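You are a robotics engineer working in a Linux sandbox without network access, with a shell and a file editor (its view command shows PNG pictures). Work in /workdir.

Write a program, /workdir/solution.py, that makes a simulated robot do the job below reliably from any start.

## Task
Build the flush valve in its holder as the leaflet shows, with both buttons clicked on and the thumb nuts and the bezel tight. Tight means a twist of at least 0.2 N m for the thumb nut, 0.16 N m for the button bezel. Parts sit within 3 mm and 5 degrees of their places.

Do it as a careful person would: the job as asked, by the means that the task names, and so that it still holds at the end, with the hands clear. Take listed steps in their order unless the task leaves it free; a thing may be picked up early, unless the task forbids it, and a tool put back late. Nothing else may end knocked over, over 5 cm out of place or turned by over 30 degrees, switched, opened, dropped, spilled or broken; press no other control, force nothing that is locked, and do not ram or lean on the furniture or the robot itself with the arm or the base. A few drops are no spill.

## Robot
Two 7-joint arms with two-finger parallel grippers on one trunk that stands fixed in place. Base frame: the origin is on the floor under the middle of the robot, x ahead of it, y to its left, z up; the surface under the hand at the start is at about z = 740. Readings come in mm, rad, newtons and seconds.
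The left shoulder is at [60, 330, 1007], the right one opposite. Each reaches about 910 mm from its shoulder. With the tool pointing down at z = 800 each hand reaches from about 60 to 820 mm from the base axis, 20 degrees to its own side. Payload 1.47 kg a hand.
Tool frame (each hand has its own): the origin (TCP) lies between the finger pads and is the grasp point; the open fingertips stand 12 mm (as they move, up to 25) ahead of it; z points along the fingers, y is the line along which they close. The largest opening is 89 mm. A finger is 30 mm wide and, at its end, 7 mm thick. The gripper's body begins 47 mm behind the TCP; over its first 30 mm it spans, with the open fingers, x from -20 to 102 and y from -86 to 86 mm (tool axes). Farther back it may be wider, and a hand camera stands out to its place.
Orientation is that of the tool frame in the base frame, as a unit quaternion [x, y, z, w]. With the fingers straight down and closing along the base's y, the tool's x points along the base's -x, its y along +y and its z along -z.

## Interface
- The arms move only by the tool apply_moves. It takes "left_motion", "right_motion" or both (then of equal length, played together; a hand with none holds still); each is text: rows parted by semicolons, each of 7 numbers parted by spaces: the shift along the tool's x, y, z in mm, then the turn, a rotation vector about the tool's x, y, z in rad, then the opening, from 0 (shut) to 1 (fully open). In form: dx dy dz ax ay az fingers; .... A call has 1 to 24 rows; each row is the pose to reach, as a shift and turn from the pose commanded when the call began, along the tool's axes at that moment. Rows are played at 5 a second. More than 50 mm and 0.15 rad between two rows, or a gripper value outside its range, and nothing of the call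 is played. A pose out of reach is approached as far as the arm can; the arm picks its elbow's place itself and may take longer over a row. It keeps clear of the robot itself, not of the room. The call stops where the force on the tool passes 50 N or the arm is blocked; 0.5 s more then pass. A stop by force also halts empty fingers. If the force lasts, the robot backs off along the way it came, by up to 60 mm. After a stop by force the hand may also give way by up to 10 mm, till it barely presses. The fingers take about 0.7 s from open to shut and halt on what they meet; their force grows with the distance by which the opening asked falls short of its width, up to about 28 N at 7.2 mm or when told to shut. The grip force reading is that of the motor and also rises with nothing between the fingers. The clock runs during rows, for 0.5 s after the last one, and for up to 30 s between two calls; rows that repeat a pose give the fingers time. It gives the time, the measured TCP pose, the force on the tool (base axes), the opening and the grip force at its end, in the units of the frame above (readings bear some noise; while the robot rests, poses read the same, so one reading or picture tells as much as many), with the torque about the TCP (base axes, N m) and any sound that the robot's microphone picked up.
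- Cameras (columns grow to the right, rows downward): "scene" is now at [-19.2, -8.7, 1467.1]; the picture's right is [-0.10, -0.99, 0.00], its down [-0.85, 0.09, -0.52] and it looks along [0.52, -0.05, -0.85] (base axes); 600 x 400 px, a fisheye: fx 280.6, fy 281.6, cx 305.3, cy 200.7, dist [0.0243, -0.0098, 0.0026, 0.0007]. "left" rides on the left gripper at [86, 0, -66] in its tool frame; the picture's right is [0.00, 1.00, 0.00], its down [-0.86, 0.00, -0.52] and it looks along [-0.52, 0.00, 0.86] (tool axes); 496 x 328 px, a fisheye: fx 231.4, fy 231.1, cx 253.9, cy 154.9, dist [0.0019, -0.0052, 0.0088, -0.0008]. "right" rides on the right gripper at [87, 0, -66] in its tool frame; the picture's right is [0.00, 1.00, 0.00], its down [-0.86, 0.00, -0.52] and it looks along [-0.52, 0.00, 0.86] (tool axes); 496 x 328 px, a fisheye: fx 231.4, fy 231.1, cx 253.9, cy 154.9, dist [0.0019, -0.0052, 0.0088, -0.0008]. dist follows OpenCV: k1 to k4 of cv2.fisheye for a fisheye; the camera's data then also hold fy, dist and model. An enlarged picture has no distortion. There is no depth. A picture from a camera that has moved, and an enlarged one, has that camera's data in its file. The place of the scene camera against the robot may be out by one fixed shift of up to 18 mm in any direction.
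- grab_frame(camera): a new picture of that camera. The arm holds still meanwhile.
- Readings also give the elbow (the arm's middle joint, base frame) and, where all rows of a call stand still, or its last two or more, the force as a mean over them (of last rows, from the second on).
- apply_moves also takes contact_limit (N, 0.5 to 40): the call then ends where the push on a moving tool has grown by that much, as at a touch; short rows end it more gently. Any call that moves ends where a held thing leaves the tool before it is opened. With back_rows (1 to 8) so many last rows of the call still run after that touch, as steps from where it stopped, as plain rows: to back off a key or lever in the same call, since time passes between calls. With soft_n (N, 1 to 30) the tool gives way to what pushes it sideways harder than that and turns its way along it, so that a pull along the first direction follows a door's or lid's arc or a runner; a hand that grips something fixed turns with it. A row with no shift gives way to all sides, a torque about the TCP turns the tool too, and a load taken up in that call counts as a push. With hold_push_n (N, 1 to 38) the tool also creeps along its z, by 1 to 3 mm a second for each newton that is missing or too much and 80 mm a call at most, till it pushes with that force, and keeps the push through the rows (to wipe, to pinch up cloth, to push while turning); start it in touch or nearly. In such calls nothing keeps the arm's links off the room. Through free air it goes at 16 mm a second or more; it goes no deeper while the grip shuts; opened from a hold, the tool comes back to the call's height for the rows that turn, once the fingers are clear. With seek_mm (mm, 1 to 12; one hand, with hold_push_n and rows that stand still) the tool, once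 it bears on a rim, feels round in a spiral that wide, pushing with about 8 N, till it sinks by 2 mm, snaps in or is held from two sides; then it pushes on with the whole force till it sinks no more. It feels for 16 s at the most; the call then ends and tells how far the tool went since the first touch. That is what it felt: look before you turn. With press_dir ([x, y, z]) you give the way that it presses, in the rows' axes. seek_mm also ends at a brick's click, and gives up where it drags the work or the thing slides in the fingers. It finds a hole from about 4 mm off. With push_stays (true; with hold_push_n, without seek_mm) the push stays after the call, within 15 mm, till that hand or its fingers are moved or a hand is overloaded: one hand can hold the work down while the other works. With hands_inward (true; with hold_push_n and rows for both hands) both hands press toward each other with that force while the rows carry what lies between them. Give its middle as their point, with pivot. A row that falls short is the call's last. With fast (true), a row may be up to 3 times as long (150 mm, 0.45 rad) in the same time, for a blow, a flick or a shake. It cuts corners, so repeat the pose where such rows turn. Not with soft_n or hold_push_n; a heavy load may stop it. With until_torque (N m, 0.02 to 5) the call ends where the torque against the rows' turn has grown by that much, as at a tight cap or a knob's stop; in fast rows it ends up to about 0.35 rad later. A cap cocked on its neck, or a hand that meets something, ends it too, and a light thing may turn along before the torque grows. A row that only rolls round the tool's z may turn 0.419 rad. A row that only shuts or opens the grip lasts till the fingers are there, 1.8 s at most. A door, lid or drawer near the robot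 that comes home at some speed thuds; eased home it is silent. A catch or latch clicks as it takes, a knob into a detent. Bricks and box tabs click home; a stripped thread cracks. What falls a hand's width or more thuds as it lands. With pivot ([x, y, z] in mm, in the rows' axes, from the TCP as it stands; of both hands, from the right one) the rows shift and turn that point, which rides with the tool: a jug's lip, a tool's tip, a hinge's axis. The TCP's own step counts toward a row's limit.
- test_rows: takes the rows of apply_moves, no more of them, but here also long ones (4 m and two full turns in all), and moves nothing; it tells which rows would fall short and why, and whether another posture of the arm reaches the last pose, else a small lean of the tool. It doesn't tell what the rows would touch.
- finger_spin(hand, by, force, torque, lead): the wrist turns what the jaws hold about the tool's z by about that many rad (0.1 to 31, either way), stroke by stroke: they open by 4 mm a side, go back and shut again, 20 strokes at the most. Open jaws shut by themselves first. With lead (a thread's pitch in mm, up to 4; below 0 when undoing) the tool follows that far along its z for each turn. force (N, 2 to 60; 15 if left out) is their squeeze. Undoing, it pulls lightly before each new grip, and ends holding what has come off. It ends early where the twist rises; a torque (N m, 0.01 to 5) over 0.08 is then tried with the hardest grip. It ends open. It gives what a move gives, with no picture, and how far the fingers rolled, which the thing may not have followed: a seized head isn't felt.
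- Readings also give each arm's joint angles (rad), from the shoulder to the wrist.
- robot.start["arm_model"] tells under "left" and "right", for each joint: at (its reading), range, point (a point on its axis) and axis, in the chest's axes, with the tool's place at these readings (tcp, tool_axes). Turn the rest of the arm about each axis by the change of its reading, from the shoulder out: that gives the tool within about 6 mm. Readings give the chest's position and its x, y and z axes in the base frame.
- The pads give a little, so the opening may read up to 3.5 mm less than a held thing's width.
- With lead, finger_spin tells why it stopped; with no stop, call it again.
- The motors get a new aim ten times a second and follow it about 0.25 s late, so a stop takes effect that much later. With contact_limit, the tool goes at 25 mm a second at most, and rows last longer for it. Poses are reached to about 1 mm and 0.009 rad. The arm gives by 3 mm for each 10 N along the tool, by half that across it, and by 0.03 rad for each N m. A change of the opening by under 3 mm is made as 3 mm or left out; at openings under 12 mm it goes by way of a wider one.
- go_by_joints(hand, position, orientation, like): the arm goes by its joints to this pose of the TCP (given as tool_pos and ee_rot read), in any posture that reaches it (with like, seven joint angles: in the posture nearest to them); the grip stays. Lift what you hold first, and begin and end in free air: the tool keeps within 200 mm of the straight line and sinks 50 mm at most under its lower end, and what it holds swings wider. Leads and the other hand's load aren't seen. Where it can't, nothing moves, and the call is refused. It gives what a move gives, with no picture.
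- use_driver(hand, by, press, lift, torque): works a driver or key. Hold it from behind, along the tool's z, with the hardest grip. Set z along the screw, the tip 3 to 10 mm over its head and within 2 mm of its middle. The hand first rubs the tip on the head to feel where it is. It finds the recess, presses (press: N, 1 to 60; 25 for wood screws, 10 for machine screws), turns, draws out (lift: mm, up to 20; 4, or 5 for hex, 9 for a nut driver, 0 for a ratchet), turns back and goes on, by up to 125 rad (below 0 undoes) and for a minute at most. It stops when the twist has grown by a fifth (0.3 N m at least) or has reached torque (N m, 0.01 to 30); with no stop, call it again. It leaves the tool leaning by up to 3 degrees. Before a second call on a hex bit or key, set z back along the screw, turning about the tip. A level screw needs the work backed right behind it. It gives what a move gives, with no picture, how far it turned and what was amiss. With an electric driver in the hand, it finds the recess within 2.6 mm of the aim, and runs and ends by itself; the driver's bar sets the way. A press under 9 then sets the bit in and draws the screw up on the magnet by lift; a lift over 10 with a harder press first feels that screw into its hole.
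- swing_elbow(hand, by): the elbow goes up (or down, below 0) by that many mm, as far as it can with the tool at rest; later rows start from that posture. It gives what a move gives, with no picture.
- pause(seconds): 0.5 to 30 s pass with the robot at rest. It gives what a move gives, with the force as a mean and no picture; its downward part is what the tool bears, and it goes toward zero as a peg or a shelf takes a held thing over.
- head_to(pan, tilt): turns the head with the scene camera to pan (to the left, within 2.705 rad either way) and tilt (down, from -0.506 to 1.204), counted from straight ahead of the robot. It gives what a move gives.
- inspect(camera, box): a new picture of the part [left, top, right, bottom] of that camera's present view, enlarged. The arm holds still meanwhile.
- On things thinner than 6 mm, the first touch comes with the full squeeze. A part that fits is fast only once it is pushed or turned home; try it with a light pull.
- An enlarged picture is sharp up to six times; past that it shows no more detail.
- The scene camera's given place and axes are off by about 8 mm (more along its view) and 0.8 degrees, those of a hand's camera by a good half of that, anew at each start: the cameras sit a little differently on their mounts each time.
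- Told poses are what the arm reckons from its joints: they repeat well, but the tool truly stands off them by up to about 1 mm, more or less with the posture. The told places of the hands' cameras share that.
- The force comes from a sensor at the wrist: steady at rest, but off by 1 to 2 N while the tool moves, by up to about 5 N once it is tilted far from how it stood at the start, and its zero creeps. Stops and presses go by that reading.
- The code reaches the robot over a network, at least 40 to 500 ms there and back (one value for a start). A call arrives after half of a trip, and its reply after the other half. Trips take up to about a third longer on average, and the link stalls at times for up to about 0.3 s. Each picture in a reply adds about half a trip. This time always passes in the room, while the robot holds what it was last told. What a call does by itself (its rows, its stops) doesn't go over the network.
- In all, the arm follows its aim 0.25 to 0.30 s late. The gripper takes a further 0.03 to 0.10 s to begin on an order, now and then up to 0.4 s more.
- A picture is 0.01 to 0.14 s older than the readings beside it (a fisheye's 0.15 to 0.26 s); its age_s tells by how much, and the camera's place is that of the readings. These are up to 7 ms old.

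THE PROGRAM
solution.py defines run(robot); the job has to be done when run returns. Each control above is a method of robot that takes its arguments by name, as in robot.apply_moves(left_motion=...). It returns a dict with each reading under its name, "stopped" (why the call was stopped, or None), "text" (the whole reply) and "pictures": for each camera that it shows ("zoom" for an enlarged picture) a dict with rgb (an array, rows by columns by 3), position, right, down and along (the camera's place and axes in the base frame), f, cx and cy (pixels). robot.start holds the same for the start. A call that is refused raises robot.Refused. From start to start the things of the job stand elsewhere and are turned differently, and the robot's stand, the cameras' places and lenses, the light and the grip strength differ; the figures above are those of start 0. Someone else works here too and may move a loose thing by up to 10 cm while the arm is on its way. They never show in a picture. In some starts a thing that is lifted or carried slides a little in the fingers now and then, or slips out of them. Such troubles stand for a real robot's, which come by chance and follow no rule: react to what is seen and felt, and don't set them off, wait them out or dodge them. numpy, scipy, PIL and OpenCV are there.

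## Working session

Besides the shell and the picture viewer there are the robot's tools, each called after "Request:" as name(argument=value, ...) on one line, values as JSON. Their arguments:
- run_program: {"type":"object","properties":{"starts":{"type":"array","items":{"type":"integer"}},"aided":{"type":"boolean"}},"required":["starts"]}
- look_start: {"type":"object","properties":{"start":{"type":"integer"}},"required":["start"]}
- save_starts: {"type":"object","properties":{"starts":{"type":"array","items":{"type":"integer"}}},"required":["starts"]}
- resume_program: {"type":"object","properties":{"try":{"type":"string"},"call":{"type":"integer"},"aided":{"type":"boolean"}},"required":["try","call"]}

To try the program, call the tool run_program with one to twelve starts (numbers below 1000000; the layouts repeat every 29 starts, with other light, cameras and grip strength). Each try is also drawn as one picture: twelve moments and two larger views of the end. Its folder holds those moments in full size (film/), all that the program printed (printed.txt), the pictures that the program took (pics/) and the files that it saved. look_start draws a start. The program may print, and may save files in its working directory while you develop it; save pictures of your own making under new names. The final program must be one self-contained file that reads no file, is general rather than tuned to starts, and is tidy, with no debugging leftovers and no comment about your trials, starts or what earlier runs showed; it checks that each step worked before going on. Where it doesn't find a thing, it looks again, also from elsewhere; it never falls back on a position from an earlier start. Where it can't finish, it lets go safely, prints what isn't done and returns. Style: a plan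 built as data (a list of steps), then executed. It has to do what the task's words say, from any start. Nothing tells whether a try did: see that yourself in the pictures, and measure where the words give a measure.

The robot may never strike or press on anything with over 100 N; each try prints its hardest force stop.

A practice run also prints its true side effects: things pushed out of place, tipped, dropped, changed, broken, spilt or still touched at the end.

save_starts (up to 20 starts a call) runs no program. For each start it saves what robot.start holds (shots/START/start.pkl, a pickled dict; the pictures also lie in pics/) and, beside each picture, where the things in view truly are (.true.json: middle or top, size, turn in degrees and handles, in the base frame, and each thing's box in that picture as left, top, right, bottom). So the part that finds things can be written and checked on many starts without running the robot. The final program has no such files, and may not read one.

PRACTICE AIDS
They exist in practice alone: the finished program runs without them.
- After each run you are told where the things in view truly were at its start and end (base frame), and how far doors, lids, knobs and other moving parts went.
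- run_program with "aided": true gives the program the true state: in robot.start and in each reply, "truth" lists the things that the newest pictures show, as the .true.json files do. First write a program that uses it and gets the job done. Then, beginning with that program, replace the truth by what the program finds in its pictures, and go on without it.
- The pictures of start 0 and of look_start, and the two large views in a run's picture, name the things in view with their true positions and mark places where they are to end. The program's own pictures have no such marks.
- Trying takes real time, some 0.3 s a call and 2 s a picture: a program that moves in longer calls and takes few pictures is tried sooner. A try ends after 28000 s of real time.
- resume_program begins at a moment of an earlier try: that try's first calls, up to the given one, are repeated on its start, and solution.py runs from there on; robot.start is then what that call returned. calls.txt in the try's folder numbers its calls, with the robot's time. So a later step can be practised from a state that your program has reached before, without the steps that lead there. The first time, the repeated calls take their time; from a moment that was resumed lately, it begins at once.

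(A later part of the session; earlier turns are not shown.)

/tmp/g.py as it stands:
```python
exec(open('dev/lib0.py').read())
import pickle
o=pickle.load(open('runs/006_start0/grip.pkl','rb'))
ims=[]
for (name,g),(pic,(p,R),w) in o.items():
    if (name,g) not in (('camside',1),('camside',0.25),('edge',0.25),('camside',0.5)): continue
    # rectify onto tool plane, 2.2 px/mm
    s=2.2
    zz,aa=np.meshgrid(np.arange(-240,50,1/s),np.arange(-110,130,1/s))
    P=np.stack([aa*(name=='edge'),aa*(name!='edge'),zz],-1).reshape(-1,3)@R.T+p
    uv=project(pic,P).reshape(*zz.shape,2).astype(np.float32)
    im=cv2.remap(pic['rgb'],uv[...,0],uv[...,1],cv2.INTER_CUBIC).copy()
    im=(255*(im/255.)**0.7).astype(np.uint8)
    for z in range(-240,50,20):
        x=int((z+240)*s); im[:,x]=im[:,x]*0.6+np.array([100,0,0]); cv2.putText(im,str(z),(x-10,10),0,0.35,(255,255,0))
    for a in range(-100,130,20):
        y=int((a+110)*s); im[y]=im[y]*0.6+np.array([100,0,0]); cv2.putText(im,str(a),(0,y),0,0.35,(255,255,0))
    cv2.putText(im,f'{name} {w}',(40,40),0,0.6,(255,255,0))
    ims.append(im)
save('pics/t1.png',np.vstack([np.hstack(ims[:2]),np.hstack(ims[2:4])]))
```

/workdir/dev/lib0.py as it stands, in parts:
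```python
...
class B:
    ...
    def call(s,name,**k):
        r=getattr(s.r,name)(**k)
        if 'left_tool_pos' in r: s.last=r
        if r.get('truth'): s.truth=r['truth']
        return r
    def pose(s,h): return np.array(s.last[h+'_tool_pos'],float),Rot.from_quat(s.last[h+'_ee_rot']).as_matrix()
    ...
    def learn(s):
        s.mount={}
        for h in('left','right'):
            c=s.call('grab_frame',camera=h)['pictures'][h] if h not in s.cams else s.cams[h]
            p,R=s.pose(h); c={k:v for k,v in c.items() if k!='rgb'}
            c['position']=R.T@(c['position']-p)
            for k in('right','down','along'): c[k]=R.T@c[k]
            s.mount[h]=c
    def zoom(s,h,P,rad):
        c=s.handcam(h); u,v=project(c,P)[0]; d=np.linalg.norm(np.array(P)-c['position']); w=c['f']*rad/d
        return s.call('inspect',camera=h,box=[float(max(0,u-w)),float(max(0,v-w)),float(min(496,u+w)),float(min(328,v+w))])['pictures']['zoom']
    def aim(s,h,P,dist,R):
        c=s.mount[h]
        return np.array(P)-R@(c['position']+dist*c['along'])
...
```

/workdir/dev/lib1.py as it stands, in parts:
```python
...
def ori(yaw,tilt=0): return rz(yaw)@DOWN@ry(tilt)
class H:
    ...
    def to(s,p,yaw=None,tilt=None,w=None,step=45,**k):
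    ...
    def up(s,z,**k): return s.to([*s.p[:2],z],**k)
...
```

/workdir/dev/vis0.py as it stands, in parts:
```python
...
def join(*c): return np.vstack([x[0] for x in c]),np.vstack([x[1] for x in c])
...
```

View /tmp/t.png

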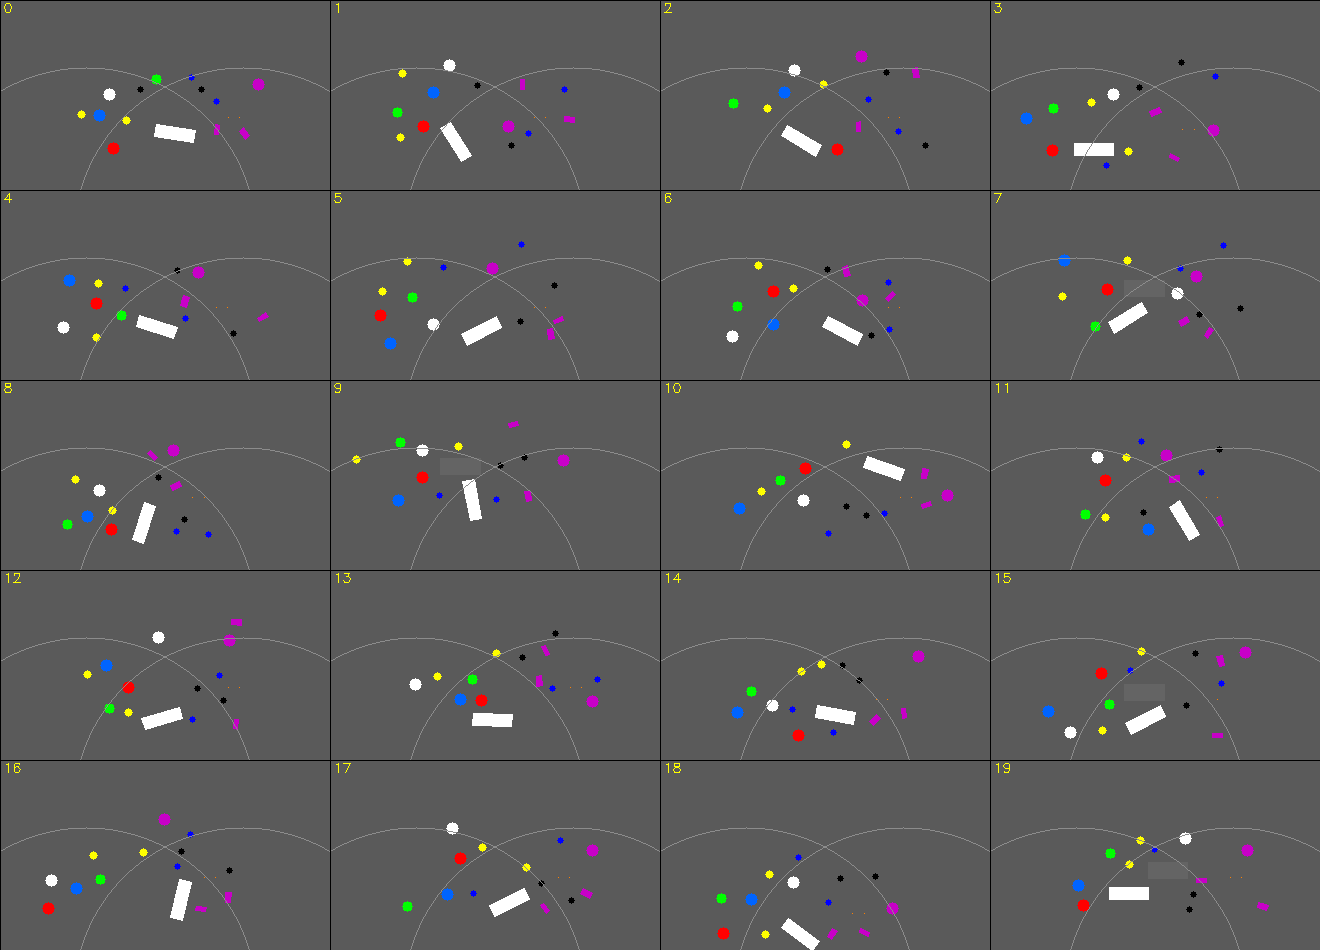

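```bash
cd /workdir; cat /tmp/ba2.py | head -70; cat > dev/e15.py <<'EOF'
import pickle
def both(b,goals):
    n=1; P={}
    for h,(p,yaw) in goals.items():
        p0=h.p; n=max(n,int(np.ceil(max(np.linalg.norm(np.array(p)-p0)/45,np.radians(abs(yaw-h.yaw))/0.125))))
    k={}
    for h,(p,yaw) in goals.items():
        q,R=b.pose(h.h)
        rows=[np.r_[R.T@((np.array(p)-q)*i/n),Rot.from_matrix(R.T@ori(h.yaw+(yaw-h.yaw)*i/n)).as_rotvec(),0.8] for i in range(1,n+1)]
        k[h.h+'_motion']='; '.join(' '.join('%.4f'%v for v in r) for r in rows); h.yaw=yaw; b.grip[h.h]=0.8
    b.call('apply_moves',**k)
def run(robot):
    t0=time.time(); b=B(robot); b.learn(); L,Rr=H(b,'left'),H(b,'right'); D=[]; T={}
    rng=np.random.default_rng(int(robot.start['left_tool_pos'][0]*10))
    def keep(tag,cam,pic,h=None):
        d=dict(tag=tag,cam=cam,pic={k:v for k,v in pic.items() if k!='rgb'},png=cv2.imencode('.png',pic['rgb'])[1].tobytes(),truth=b.truth)
        if h: d.update(pose=b.pose(h.h),w=h.w)
        D.append(d)
        for t in b.truth: T[(t['name'],tuple(t['centre']))]=t
    for t in b.truth: T[(t['name'],tuple(t['centre']))]=t
    both(b,{L:([300,400,1100],60),Rr:([300,-400,1100],-60)})
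    b.call('head_to',pan=0,tilt=0.85); b.call('pause',seconds=0.5)
    keep('whole','scene',b.call('grab_frame',camera='scene')['pictures']['scene'])
    for u in (90,220,350): keep('tile','scene',b.call('inspect',camera='scene',box=[u,115,u+170,285])['pictures']['zoom'])
    rods=[t['centre'][:2] for t in T.values() if 'rod' in t['name']]; base=[t['centre'][:2] for t in T.values() if 'base' in t['name']]
    C=np.array(base[0]) if base else np.mean(rods,0)+[30,285]
    leaf=[t for t in T.values() if 'leaflet' in t['name']]
    print('holder',C,'leaflet',[(np.array(t['centre'][:2])-C,t['yaw'],t['size']) for t in leaf])
    def within(h,p,r):
        S=np.array([60,330*h.sg]); d=np.linalg.norm(p[:2]-S); p=np.array(p,float)
        if d>r: p[:2]=S+(p[:2]-S)*r/d
        p[0]=min(p[0],C[0]+170); return p
    def shot(h,tag,P,rad):
        b.call('pause',seconds=0.5); keep(tag,h.h,b.zoom(h.h,P,rad),h)
    for h in (L,Rr):
        for yaw in (30,110,190):
            R=ori(yaw*h.sg); p=within(h,b.aim(h.h,[*C,790],290,R),670); h.to(p,yaw*h.sg); shot(h,'holder',[*C,800],125)
        parts=[t for t in T.values() if t['foot_top_z'][0]<750 and 'leaflet' not in t['name'] and (t['centre'][1]>C[1]-40)==(h.sg>0)]
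        parts.sort(key=lambda t:np.arctan2(h.sg*(t['centre'][1]-C[1]),t['centre'][0]-C[0]))
        for t in parts:
            yaw=np.clip(abs(h.yaw)+rng.uniform(-60,50),20,200)*h.sg
            h.to(within(h,np.array([*t['centre'][:2],960]),680),yaw); shot(h,t['name'],t['centre'],120)
        h.up(1050); h.to([300,400*h.sg,1100],60*h.sg)
    pickle.dump(D,open('data.pkl','wb')); print(len(D),time.time()-t0)
EOF
cat dev/lib0.py dev/lib1.py dev/e15.py > solution.py
```

```text
exec(open('dev/vis0.py').read())
import pickle,sys
d=pickle.load(open('runs/007_start0/cal.pkl','rb'))
D0=dict(bx=56,by=105,bz=767.6,px=33.95,py=82.95,pz=775.6,pr=14,ry=5,ro=22.2,ri=22.05,rz=780.7,cy=67,cr=4.86,pinr=5.15,pinz=826.6,pintr=5.2,sx=44,sy=93,sr=3.5,sz=768.6,gx=39.8,gy=55,ge=88.8,gr=5.05,gz=777,tipz=899.8,tipr=3.82,ox=0,oy=0)
keys=list(D0)
def model(D,eye):
    g=type('o',(),D); c=[]
    o=np.array([g.ox,g.oy,0])
    for s in(-1,1):
        c+=[line([s*g.bx,-95,g.bz],[s*g.bx,95,g.bz],30) if s*eye[0]<50 else line([s*g.bx,-95,740],[s*g.bx,95,740],30)]
        c+=[line([-48,s*g.by,g.bz],[48,s*g.by,g.bz],20) if s*eye[1]<100 else line([-48,s*g.by,740],[48,s*g.by,740],20)]
        c+=[line(o+[s*g.px,-45,g.pz],o+[s*g.px,45,g.pz],20),line(o+[8,s*g.py,g.pz],o+[20,s*g.py,g.pz],5),line(o+[-8,s*g.py,g.pz],o+[-20,s*g.py,g.pz],5)]
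        c+=[sides(o+[0,s*g.cy,0],g.cr,815,872,eye,14),arc(o+[0,s*g.cy,g.tipz],g.tipr,eye,False,8)]
        for k in(-1,1):
            c+=[circle([s*g.sx,k*g.sy,g.sz],g.sr,16),arc([s*g.gx,k*g.gy,g.gz],g.gr,eye,False,10)]
        c+=[arc([0,s*g.ge,g.gz],g.gr,eye,False,10)]
    c+=[arc(o+[0,g.ry,g.rz],g.ro,eye,False,30),arc(o+[0,g.ry,g.rz],g.ri,eye,True,30),sides(o+[0,g.ry,0],g.pinr,785,808,eye,8),arc(o+[0,g.ry,g.pinz],g.pintr,eye,False,8)]
    return join(*c)
hand=sys.argv[1]
V=[View(v['pic']) for v in d['views'] if v['tag']=='holder' and v['h']==hand]
n=len(V)
x=np.r_[np.zeros(6),595,-5,0,[D0[k] for k in keys],np.zeros(6*n)]
def world(x,i,eye=None):
    v=V[i]; v.fix(x[:6]+x[9+len(keys)+6*i:][:6]); R=rotv([0,0,x[8]/100]); c=np.array([x[6],x[7],0])
    P,T=model(dict(zip(keys,x[9:])),R.T@((v.eye if eye is None else eye)-c))
    return P@R.T+c,T@R.T
x0=x.copy()
for it,reach in enumerate((12,9,6,4,3,2.5,2)):
    E=[]
    for i,v in enumerate(V):
        P,T=world(x,i); E.append(v.edges(P,T,reach)+(v.eye.copy(),))
    def res(x,raw=False):
        r=[]
        for i,v in enumerate(V):
            q,nn,w,eye=E[i]; P=world(x,i,eye)[0]; r.append(w*((v.project(P)-q)*nn).sum(1))
        if raw: return r
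        r=np.concatenate(r); sc=reach/5
        r=np.sign(r)*sc*np.sqrt(np.log1p((r/sc)**2))
        return np.r_[r,(x[9:9+len(keys)]-x0[9:9+len(keys)])*300,(x[9+len(keys):].reshape(-1,6)*[2,2,2,6,6,6]).ravel(),x[:6]*0.05]
    x=least_squares(res,x,max_nfev=8).x
    print(reach,[round(float(np.median(abs(r))),2) for r in res(x,True)],x[:9])
print({k:round(float(v),2) for k,v in zip(keys,x[9:])}); print(x[9+len(keys):].reshape(-1,6))
save('pics/t1.png',np.hstack([draw(V[i],world(x,i)[0]) for i in(1,6)]))
```

Request:
run_program(starts=[9,17,18], aided=true)

```text
start 9: the program ran to its end; ended at 108 s after 80 calls; force stops 0; side effects: none; picture: runs/021_start9/film.png
truly, at the start (base frame, mm): valve seal middle [648.0, 303.0, 748.0], turned -4.0 degrees; overflow tube middle [761.0, 305.0, 789.0], turned 140.0 degrees; large float middle [554.0, 406.0, 753.0], turned 100.0 degrees; float collar middle [779.0, 152.0, 747.0], turned 134.0 degrees; small float middle [796.0, 396.0, 751.0], turned 87.0 degrees; float collar middle [726.0, 580.0, 747.0], turned -104.0 degrees; column spacer middle [731.0, -125.0, 790.0], turned -145.0 degrees; column spacer middle [697.0, -21.0, 790.0], turned 12.0 degrees; valve bridge middle [554.0, 96.0, 755.0], turned -169.0 degrees; thumb nut middle [555.0, -8.0, 747.0], turned -14.0 degrees; thumb nut middle [572.0, 232.0, 747.0], turned -98.0 degrees; small flush button middle [871.0, -78.0, 749.0], turned -169.0 degrees; large flush button middle [569.0, -140.0, 752.0], turned -82.0 degrees; button bezel middle [720.0, -286.0, 756.0], turned 88.0 degrees; valve base middle [695.0, 145.0, 822.0], turned -90.0 degrees
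truly, at the end (base frame, mm): valve seal middle [648.0, 303.0, 748.0], turned -4.0 degrees; overflow tube middle [761.0, 305.0, 789.0], turned 140.0 degrees; large float middle [554.0, 406.0, 753.0], turned 100.0 degrees; float collar middle [779.0, 152.0, 747.0], turned 134.0 degrees; small float middle [796.0, 396.0, 751.0], turned 87.0 degrees; float collar middle [726.0, 580.0, 747.0], turned -104.0 degrees; column spacer middle [731.0, -125.0, 790.0], turned -145.0 degrees; push rod middle [665.0, -116.0, 763.0], turned -90.0 degrees; column spacer middle [697.0, -21.0, 790.0], turned 12.0 degrees; push rod middle [665.0, -164.0, 763.0], turned -90.0 degrees; valve bridge middle [554.0, 96.0, 755.0], turned -169.0 degrees; thumb nut middle [555.0, -8.0, 747.0], turned -14.0 degrees; thumb nut middle [572.0, 232.0, 747.0], turned -98.0 degrees; small flush button middle [871.0, -78.0, 749.0], turned -169.0 degrees; large flush button middle [569.0, -140.0, 752.0], turned -82.0 degrees; button bezel middle [720.0, -286.0, 756.0], turned 88.0 degrees
holder [695. 145.] leaflet []
27 90.37306952476501

start 17: the program ran to its end; ended at 98 s after 77 calls; force stops 0; side effects: none; picture: runs/021_start17/film.png
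truly, at the start (base frame, mm): valve seal middle [643.0, 145.0, 748.0], turned -165.0 degrees; overflow tube middle [769.0, 178.0, 789.0], turned 148.0 degrees; large float middle [494.0, 198.0, 753.0], turned -145.0 degrees; float collar middle [606.0, -132.0, 747.0], turned 87.0 degrees; small float middle [442.0, 367.0, 751.0], turned -19.0 degrees; float collar middle [690.0, 53.0, 747.0], turned 28.0 degrees; column spacer middle [541.0, -196.0, 790.0], turned 23.0 degrees; push rod middle [565.0, -266.0, 763.0], turned -90.0 degrees; column spacer middle [466.0, -321.0, 790.0], turned 53.0 degrees; push rod middle [565.0, -314.0, 763.0], turned -90.0 degrees; valve bridge middle [459.0, -60.0, 755.0], turned 116.0 degrees; thumb nut middle [722.0, -275.0, 747.0], turned 3.0 degrees; thumb nut middle [496.0, 91.0, 747.0], turned 130.0 degrees; small flush button middle [436.0, -209.0, 749.0], turned 128.0 degrees; large flush button middle [498.0, -384.0, 752.0], turned -32.0 degrees; button bezel middle [677.0, -408.0, 756.0], turned -2.0 degrees
truly, at the end (base frame, mm): valve seal middle [643.0, 145.0, 748.0], turned -165.0 degrees; overflow tube middle [769.0, 178.0, 789.0], turned 148.0 degrees; large float middle [494.0, 198.0, 753.0], turned -145.0 degrees; float collar middle [606.0, -132.0, 747.0], turned 87.0 degrees; small float middle [442.0, 367.0, 751.0], turned -19.0 degrees; float collar middle [690.0, 53.0, 747.0], turned 28.0 degrees; column spacer middle [541.0, -196.0, 790.0], turned 23.0 degrees; push rod middle [565.0, -266.0, 763.0], turned -90.0 degrees; column spacer middle [466.0, -321.0, 790.0], turned 53.0 degrees; push rod middle [565.0, -314.0, 763.0], turned -90.0 degrees; valve bridge middle [459.0, -60.0, 755.0], turned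 116.0 degrees; thumb nut middle [722.0, -275.0, 747.0], turned 3.0 degrees; thumb nut middle [496.0, 91.0, 747.0], turned 130.0 degrees; small flush button middle [436.0, -209.0, 749.0], turned 128.0 degrees; large flush button middle [498.0, -384.0, 752.0], turned -32.0 degrees; button bezel middle [677.0, -408.0, 756.0], turned -2.0 degrees
holder [595.  -5.] leaflet []
26 85.35101771354675

start 18: the program ran to its end; ended at 95 s after 77 calls; force stops 0; side effects: none; picture: runs/021_start18/film.png
truly, at the start (base frame, mm): valve seal middle [330.0, 425.0, 748.0], turned -31.0 degrees; overflow tube middle [542.0, 132.0, 789.0], turned 143.0 degrees; large float middle [472.0, 307.0, 753.0], turned -143.0 degrees; float collar middle [325.0, 248.0, 747.0], turned -11.0 degrees; small float middle [478.0, 434.0, 751.0], turned -153.0 degrees; float collar middle [577.0, 235.0, 747.0], turned 41.0 degrees; column spacer middle [567.0, -213.0, 790.0], turned 170.0 degrees; push rod middle [415.0, -116.0, 763.0], turned -90.0 degrees; column spacer middle [559.0, -63.0, 790.0], turned 111.0 degrees; push rod middle [415.0, -164.0, 763.0], turned -90.0 degrees; valve bridge middle [325.0, 103.0, 755.0], turned -127.0 degrees; thumb nut middle [461.0, -15.0, 747.0], turned 65.0 degrees; thumb nut middle [650.0, 110.0, 747.0], turned 69.0 degrees; small flush button middle [334.0, -166.0, 749.0], turned 156.0 degrees; large flush button middle [327.0, -30.0, 752.0], turned 59.0 degrees; button bezel middle [433.0, -285.0, 756.0], turned 70.0 degrees
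truly, at the end (base frame, mm): valve seal middle [330.0, 425.0, 748.0], turned -31.0 degrees; overflow tube middle [542.0, 132.0, 789.0], turned 143.0 degrees; large float middle [472.0, 307.0, 753.0], turned -143.0 degrees; float collar middle [325.0, 248.0, 747.0], turned -11.0 degrees; small float middle [478.0, 434.0, 751.0], turned -153.0 degrees; float collar middle [577.0, 235.0, 747.0], turned 41.0 degrees; column spacer middle [567.0, -213.0, 790.0], turned 170.0 degrees; push rod middle [415.0, -116.0, 763.0], turned -90.0 degrees; column spacer middle [559.0, -63.0, 790.0], turned 111.0 degrees; push rod middle [415.0, -164.0, 763.0], turned -90.0 degrees; valve bridge middle [325.0, 103.0, 755.0], turned -127.0 degrees; thumb nut middle [461.0, -15.0, 747.0], turned 65.0 degrees; thumb nut middle [650.0, 110.0, 747.0], turned 69.0 degrees; small flush button middle [334.0, -166.0, 749.0], turned 156.0 degrees; large flush button middle [327.0, -30.0, 752.0], turned 59.0 degrees; button bezel middle [433.0, -285.0, 756.0], turned 70.0 degrees
holder [445. 145.] leaflet []
26 83.06530404090881
```

```bash
cd /workdir; ls runs | tail -4; cat > dev/data.py <<'EOF'
import pickle,glob,cv2,numpy as np
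def load(n):
    f=sorted(glob.glob(f'/workdir/runs/02[1-4]_start{n}/data.pkl'))[-1]
    D=pickle.load(open(f,'rb'))
    for d in D: d['pic']['rgb']=cv2.imdecode(np.frombuffer(d['png'],np.uint8),1)
    return D
EOF
python3 - <<'EOF'
import sys; sys.path.insert(0,'dev')
from data import *
rows=[]
for n in (9,17,18):
    D=load(n); print([d['pic']['rgb'].shape for d in D[:5]], D[1]['pic']['f'],D[1]['pic']['cx'])
    rows.append(np.hstack([cv2.resize(d['pic']['rgb'],(400,400),interpolation=cv2.INTER_AREA) for d in D[1:4]]))
cv2.imwrite('/tmp/t.png',np.vstack(rows)[...,::-1])
EOF
```

```text
020_start0
021_start17
021_start18
021_start9
[(400, 600, 3), (600, 600, 3), (600, 600, 3), (600, 600, 3), (496, 496, 3)] 728.4 718.3
[(400, 600, 3), (600, 600, 3), (600, 600, 3), (600, 600, 3), (496, 496, 3)] 728.4 718.3
[(400, 600, 3), (600, 600, 3), (600, 600, 3), (600, 600, 3), (496, 496, 3)] 728.4 718.3
```

View /tmp/t.png

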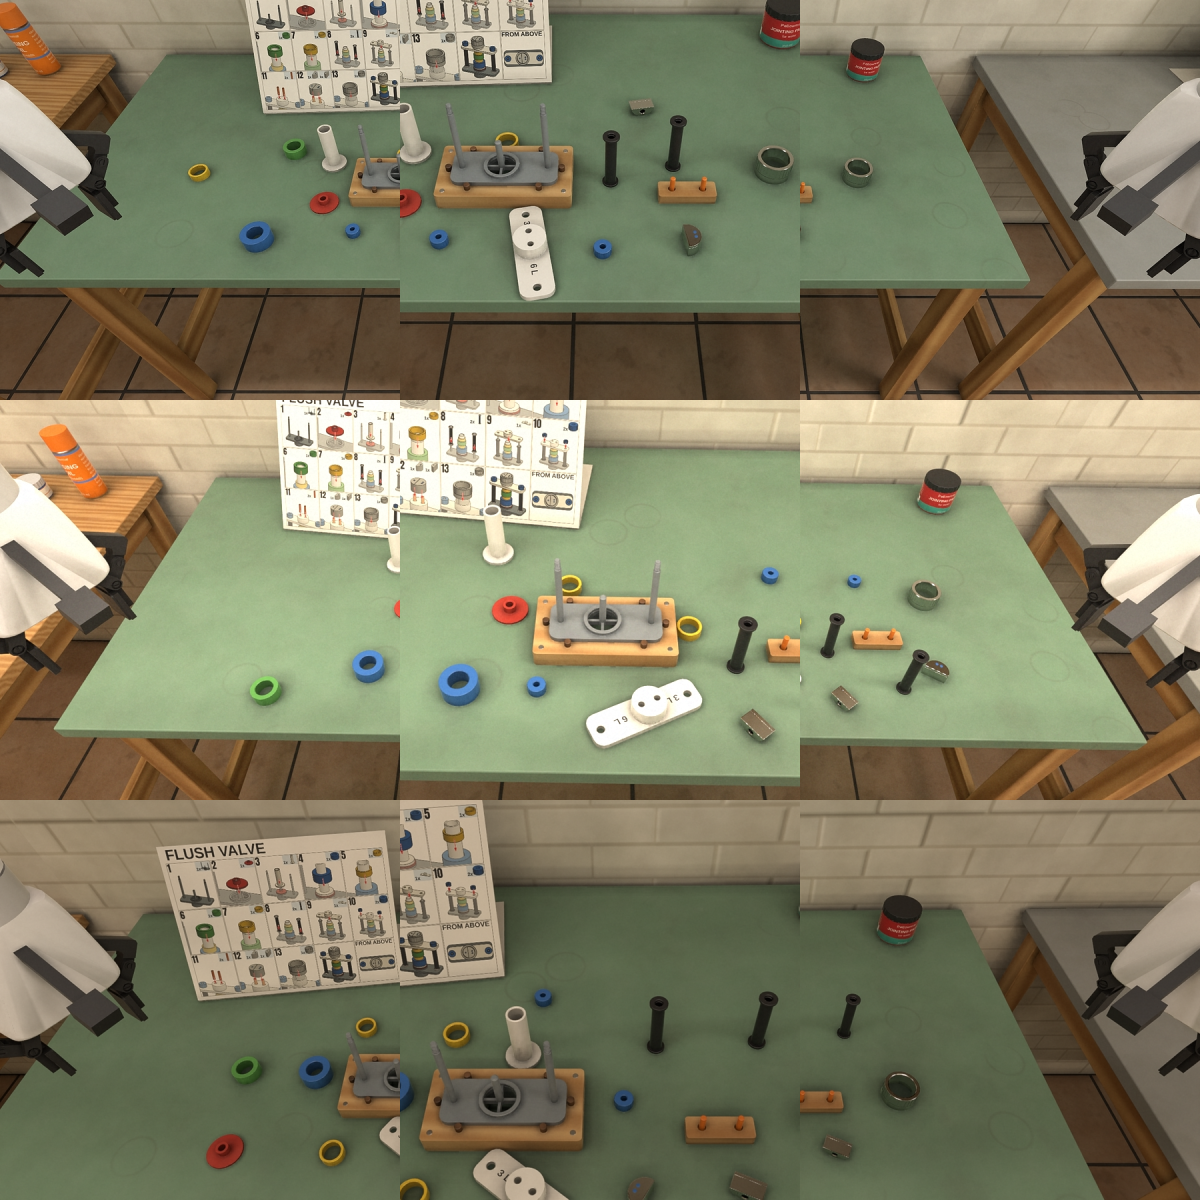

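```bash
cd /workdir; ls -la --time-style=full-iso runs/021_start*/data.pkl runs/021_start*/solution.py | cut -c24-; python3 - <<'EOF'
import sys; sys.path.insert(0,'dev')
from data import *
rows=[]
for n in (9,17,18):
    D=load(n)
    S=[d for d in D if 'button' in d['tag']]+[d for d in D if d['tag']=='holder'][:1]
    rows.append(np.hstack([cv2.resize(d['pic']['rgb'],(320,320),interpolation=cv2.INTER_AREA) for d in S[:4]]))
cv2.imwrite('/tmp/t.png',np.vstack(rows)[...,::-1])
EOF
```

```text
t 8642180 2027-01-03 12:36:32.482201065 +0000 runs/021_start17/data.pkl
t    9804 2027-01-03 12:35:06.258049788 +0000 runs/021_start17/solution.py
t 7794161 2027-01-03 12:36:29.206200945 +0000 runs/021_start18/data.pkl
t    9804 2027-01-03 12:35:05.087620518 +0000 runs/021_start18/solution.py
t 8508047 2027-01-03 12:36:37.426201245 +0000 runs/021_start9/data.pkl
t    9804 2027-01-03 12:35:06.282854656 +0000 runs/021_start9/solution.py
```

View /tmp/t.png

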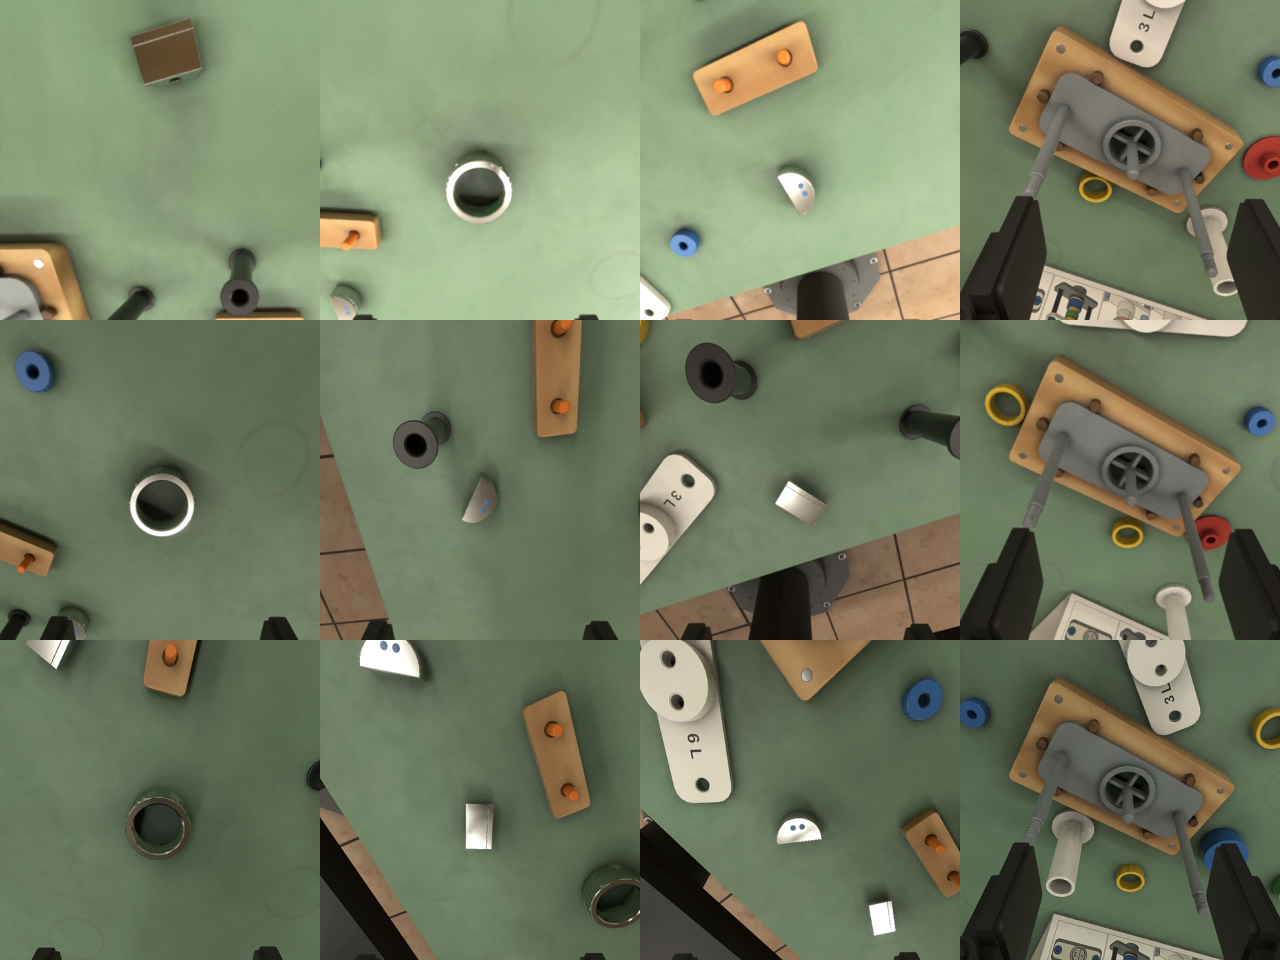

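```bash
cd /workdir; python3 - <<'EOF'
s=open('dev/e15.py').read()
s=s.replace("tilt=0.85","tilt=0.92").replace("for u in (90,220,350): keep('tile','scene',b.call('inspect',camera='scene',box=[u,115,u+170,285])['pictures']['zoom'])",
"for u in (100,233,366):\n        for v in (90,195): keep('tile','scene',b.call('inspect',camera='scene',box=[u,v,u+144,v+116])['pictures']['zoom'])")
s=s.replace("p=within(h,b.aim(h.h,[*C,790],290,R),670); h.to(p,yaw*h.sg); shot(h,'holder',[*C,800],125)","p=within(h,np.array([*C,985])+R@[30,0,0],670); h.to(p,yaw*h.sg); shot(h,'holder',[*C,800],135)")
s=s.replace("print('holder',C,'leaflet',[(np.array(t['centre'][:2])-C,t['yaw'],t['size']) for t in leaf])","")
open('dev/e15.py','w').write(s)
EOF
cat dev/lib0.py dev/lib1.py dev/e15.py > solution.py
```

```text
(no output)
```

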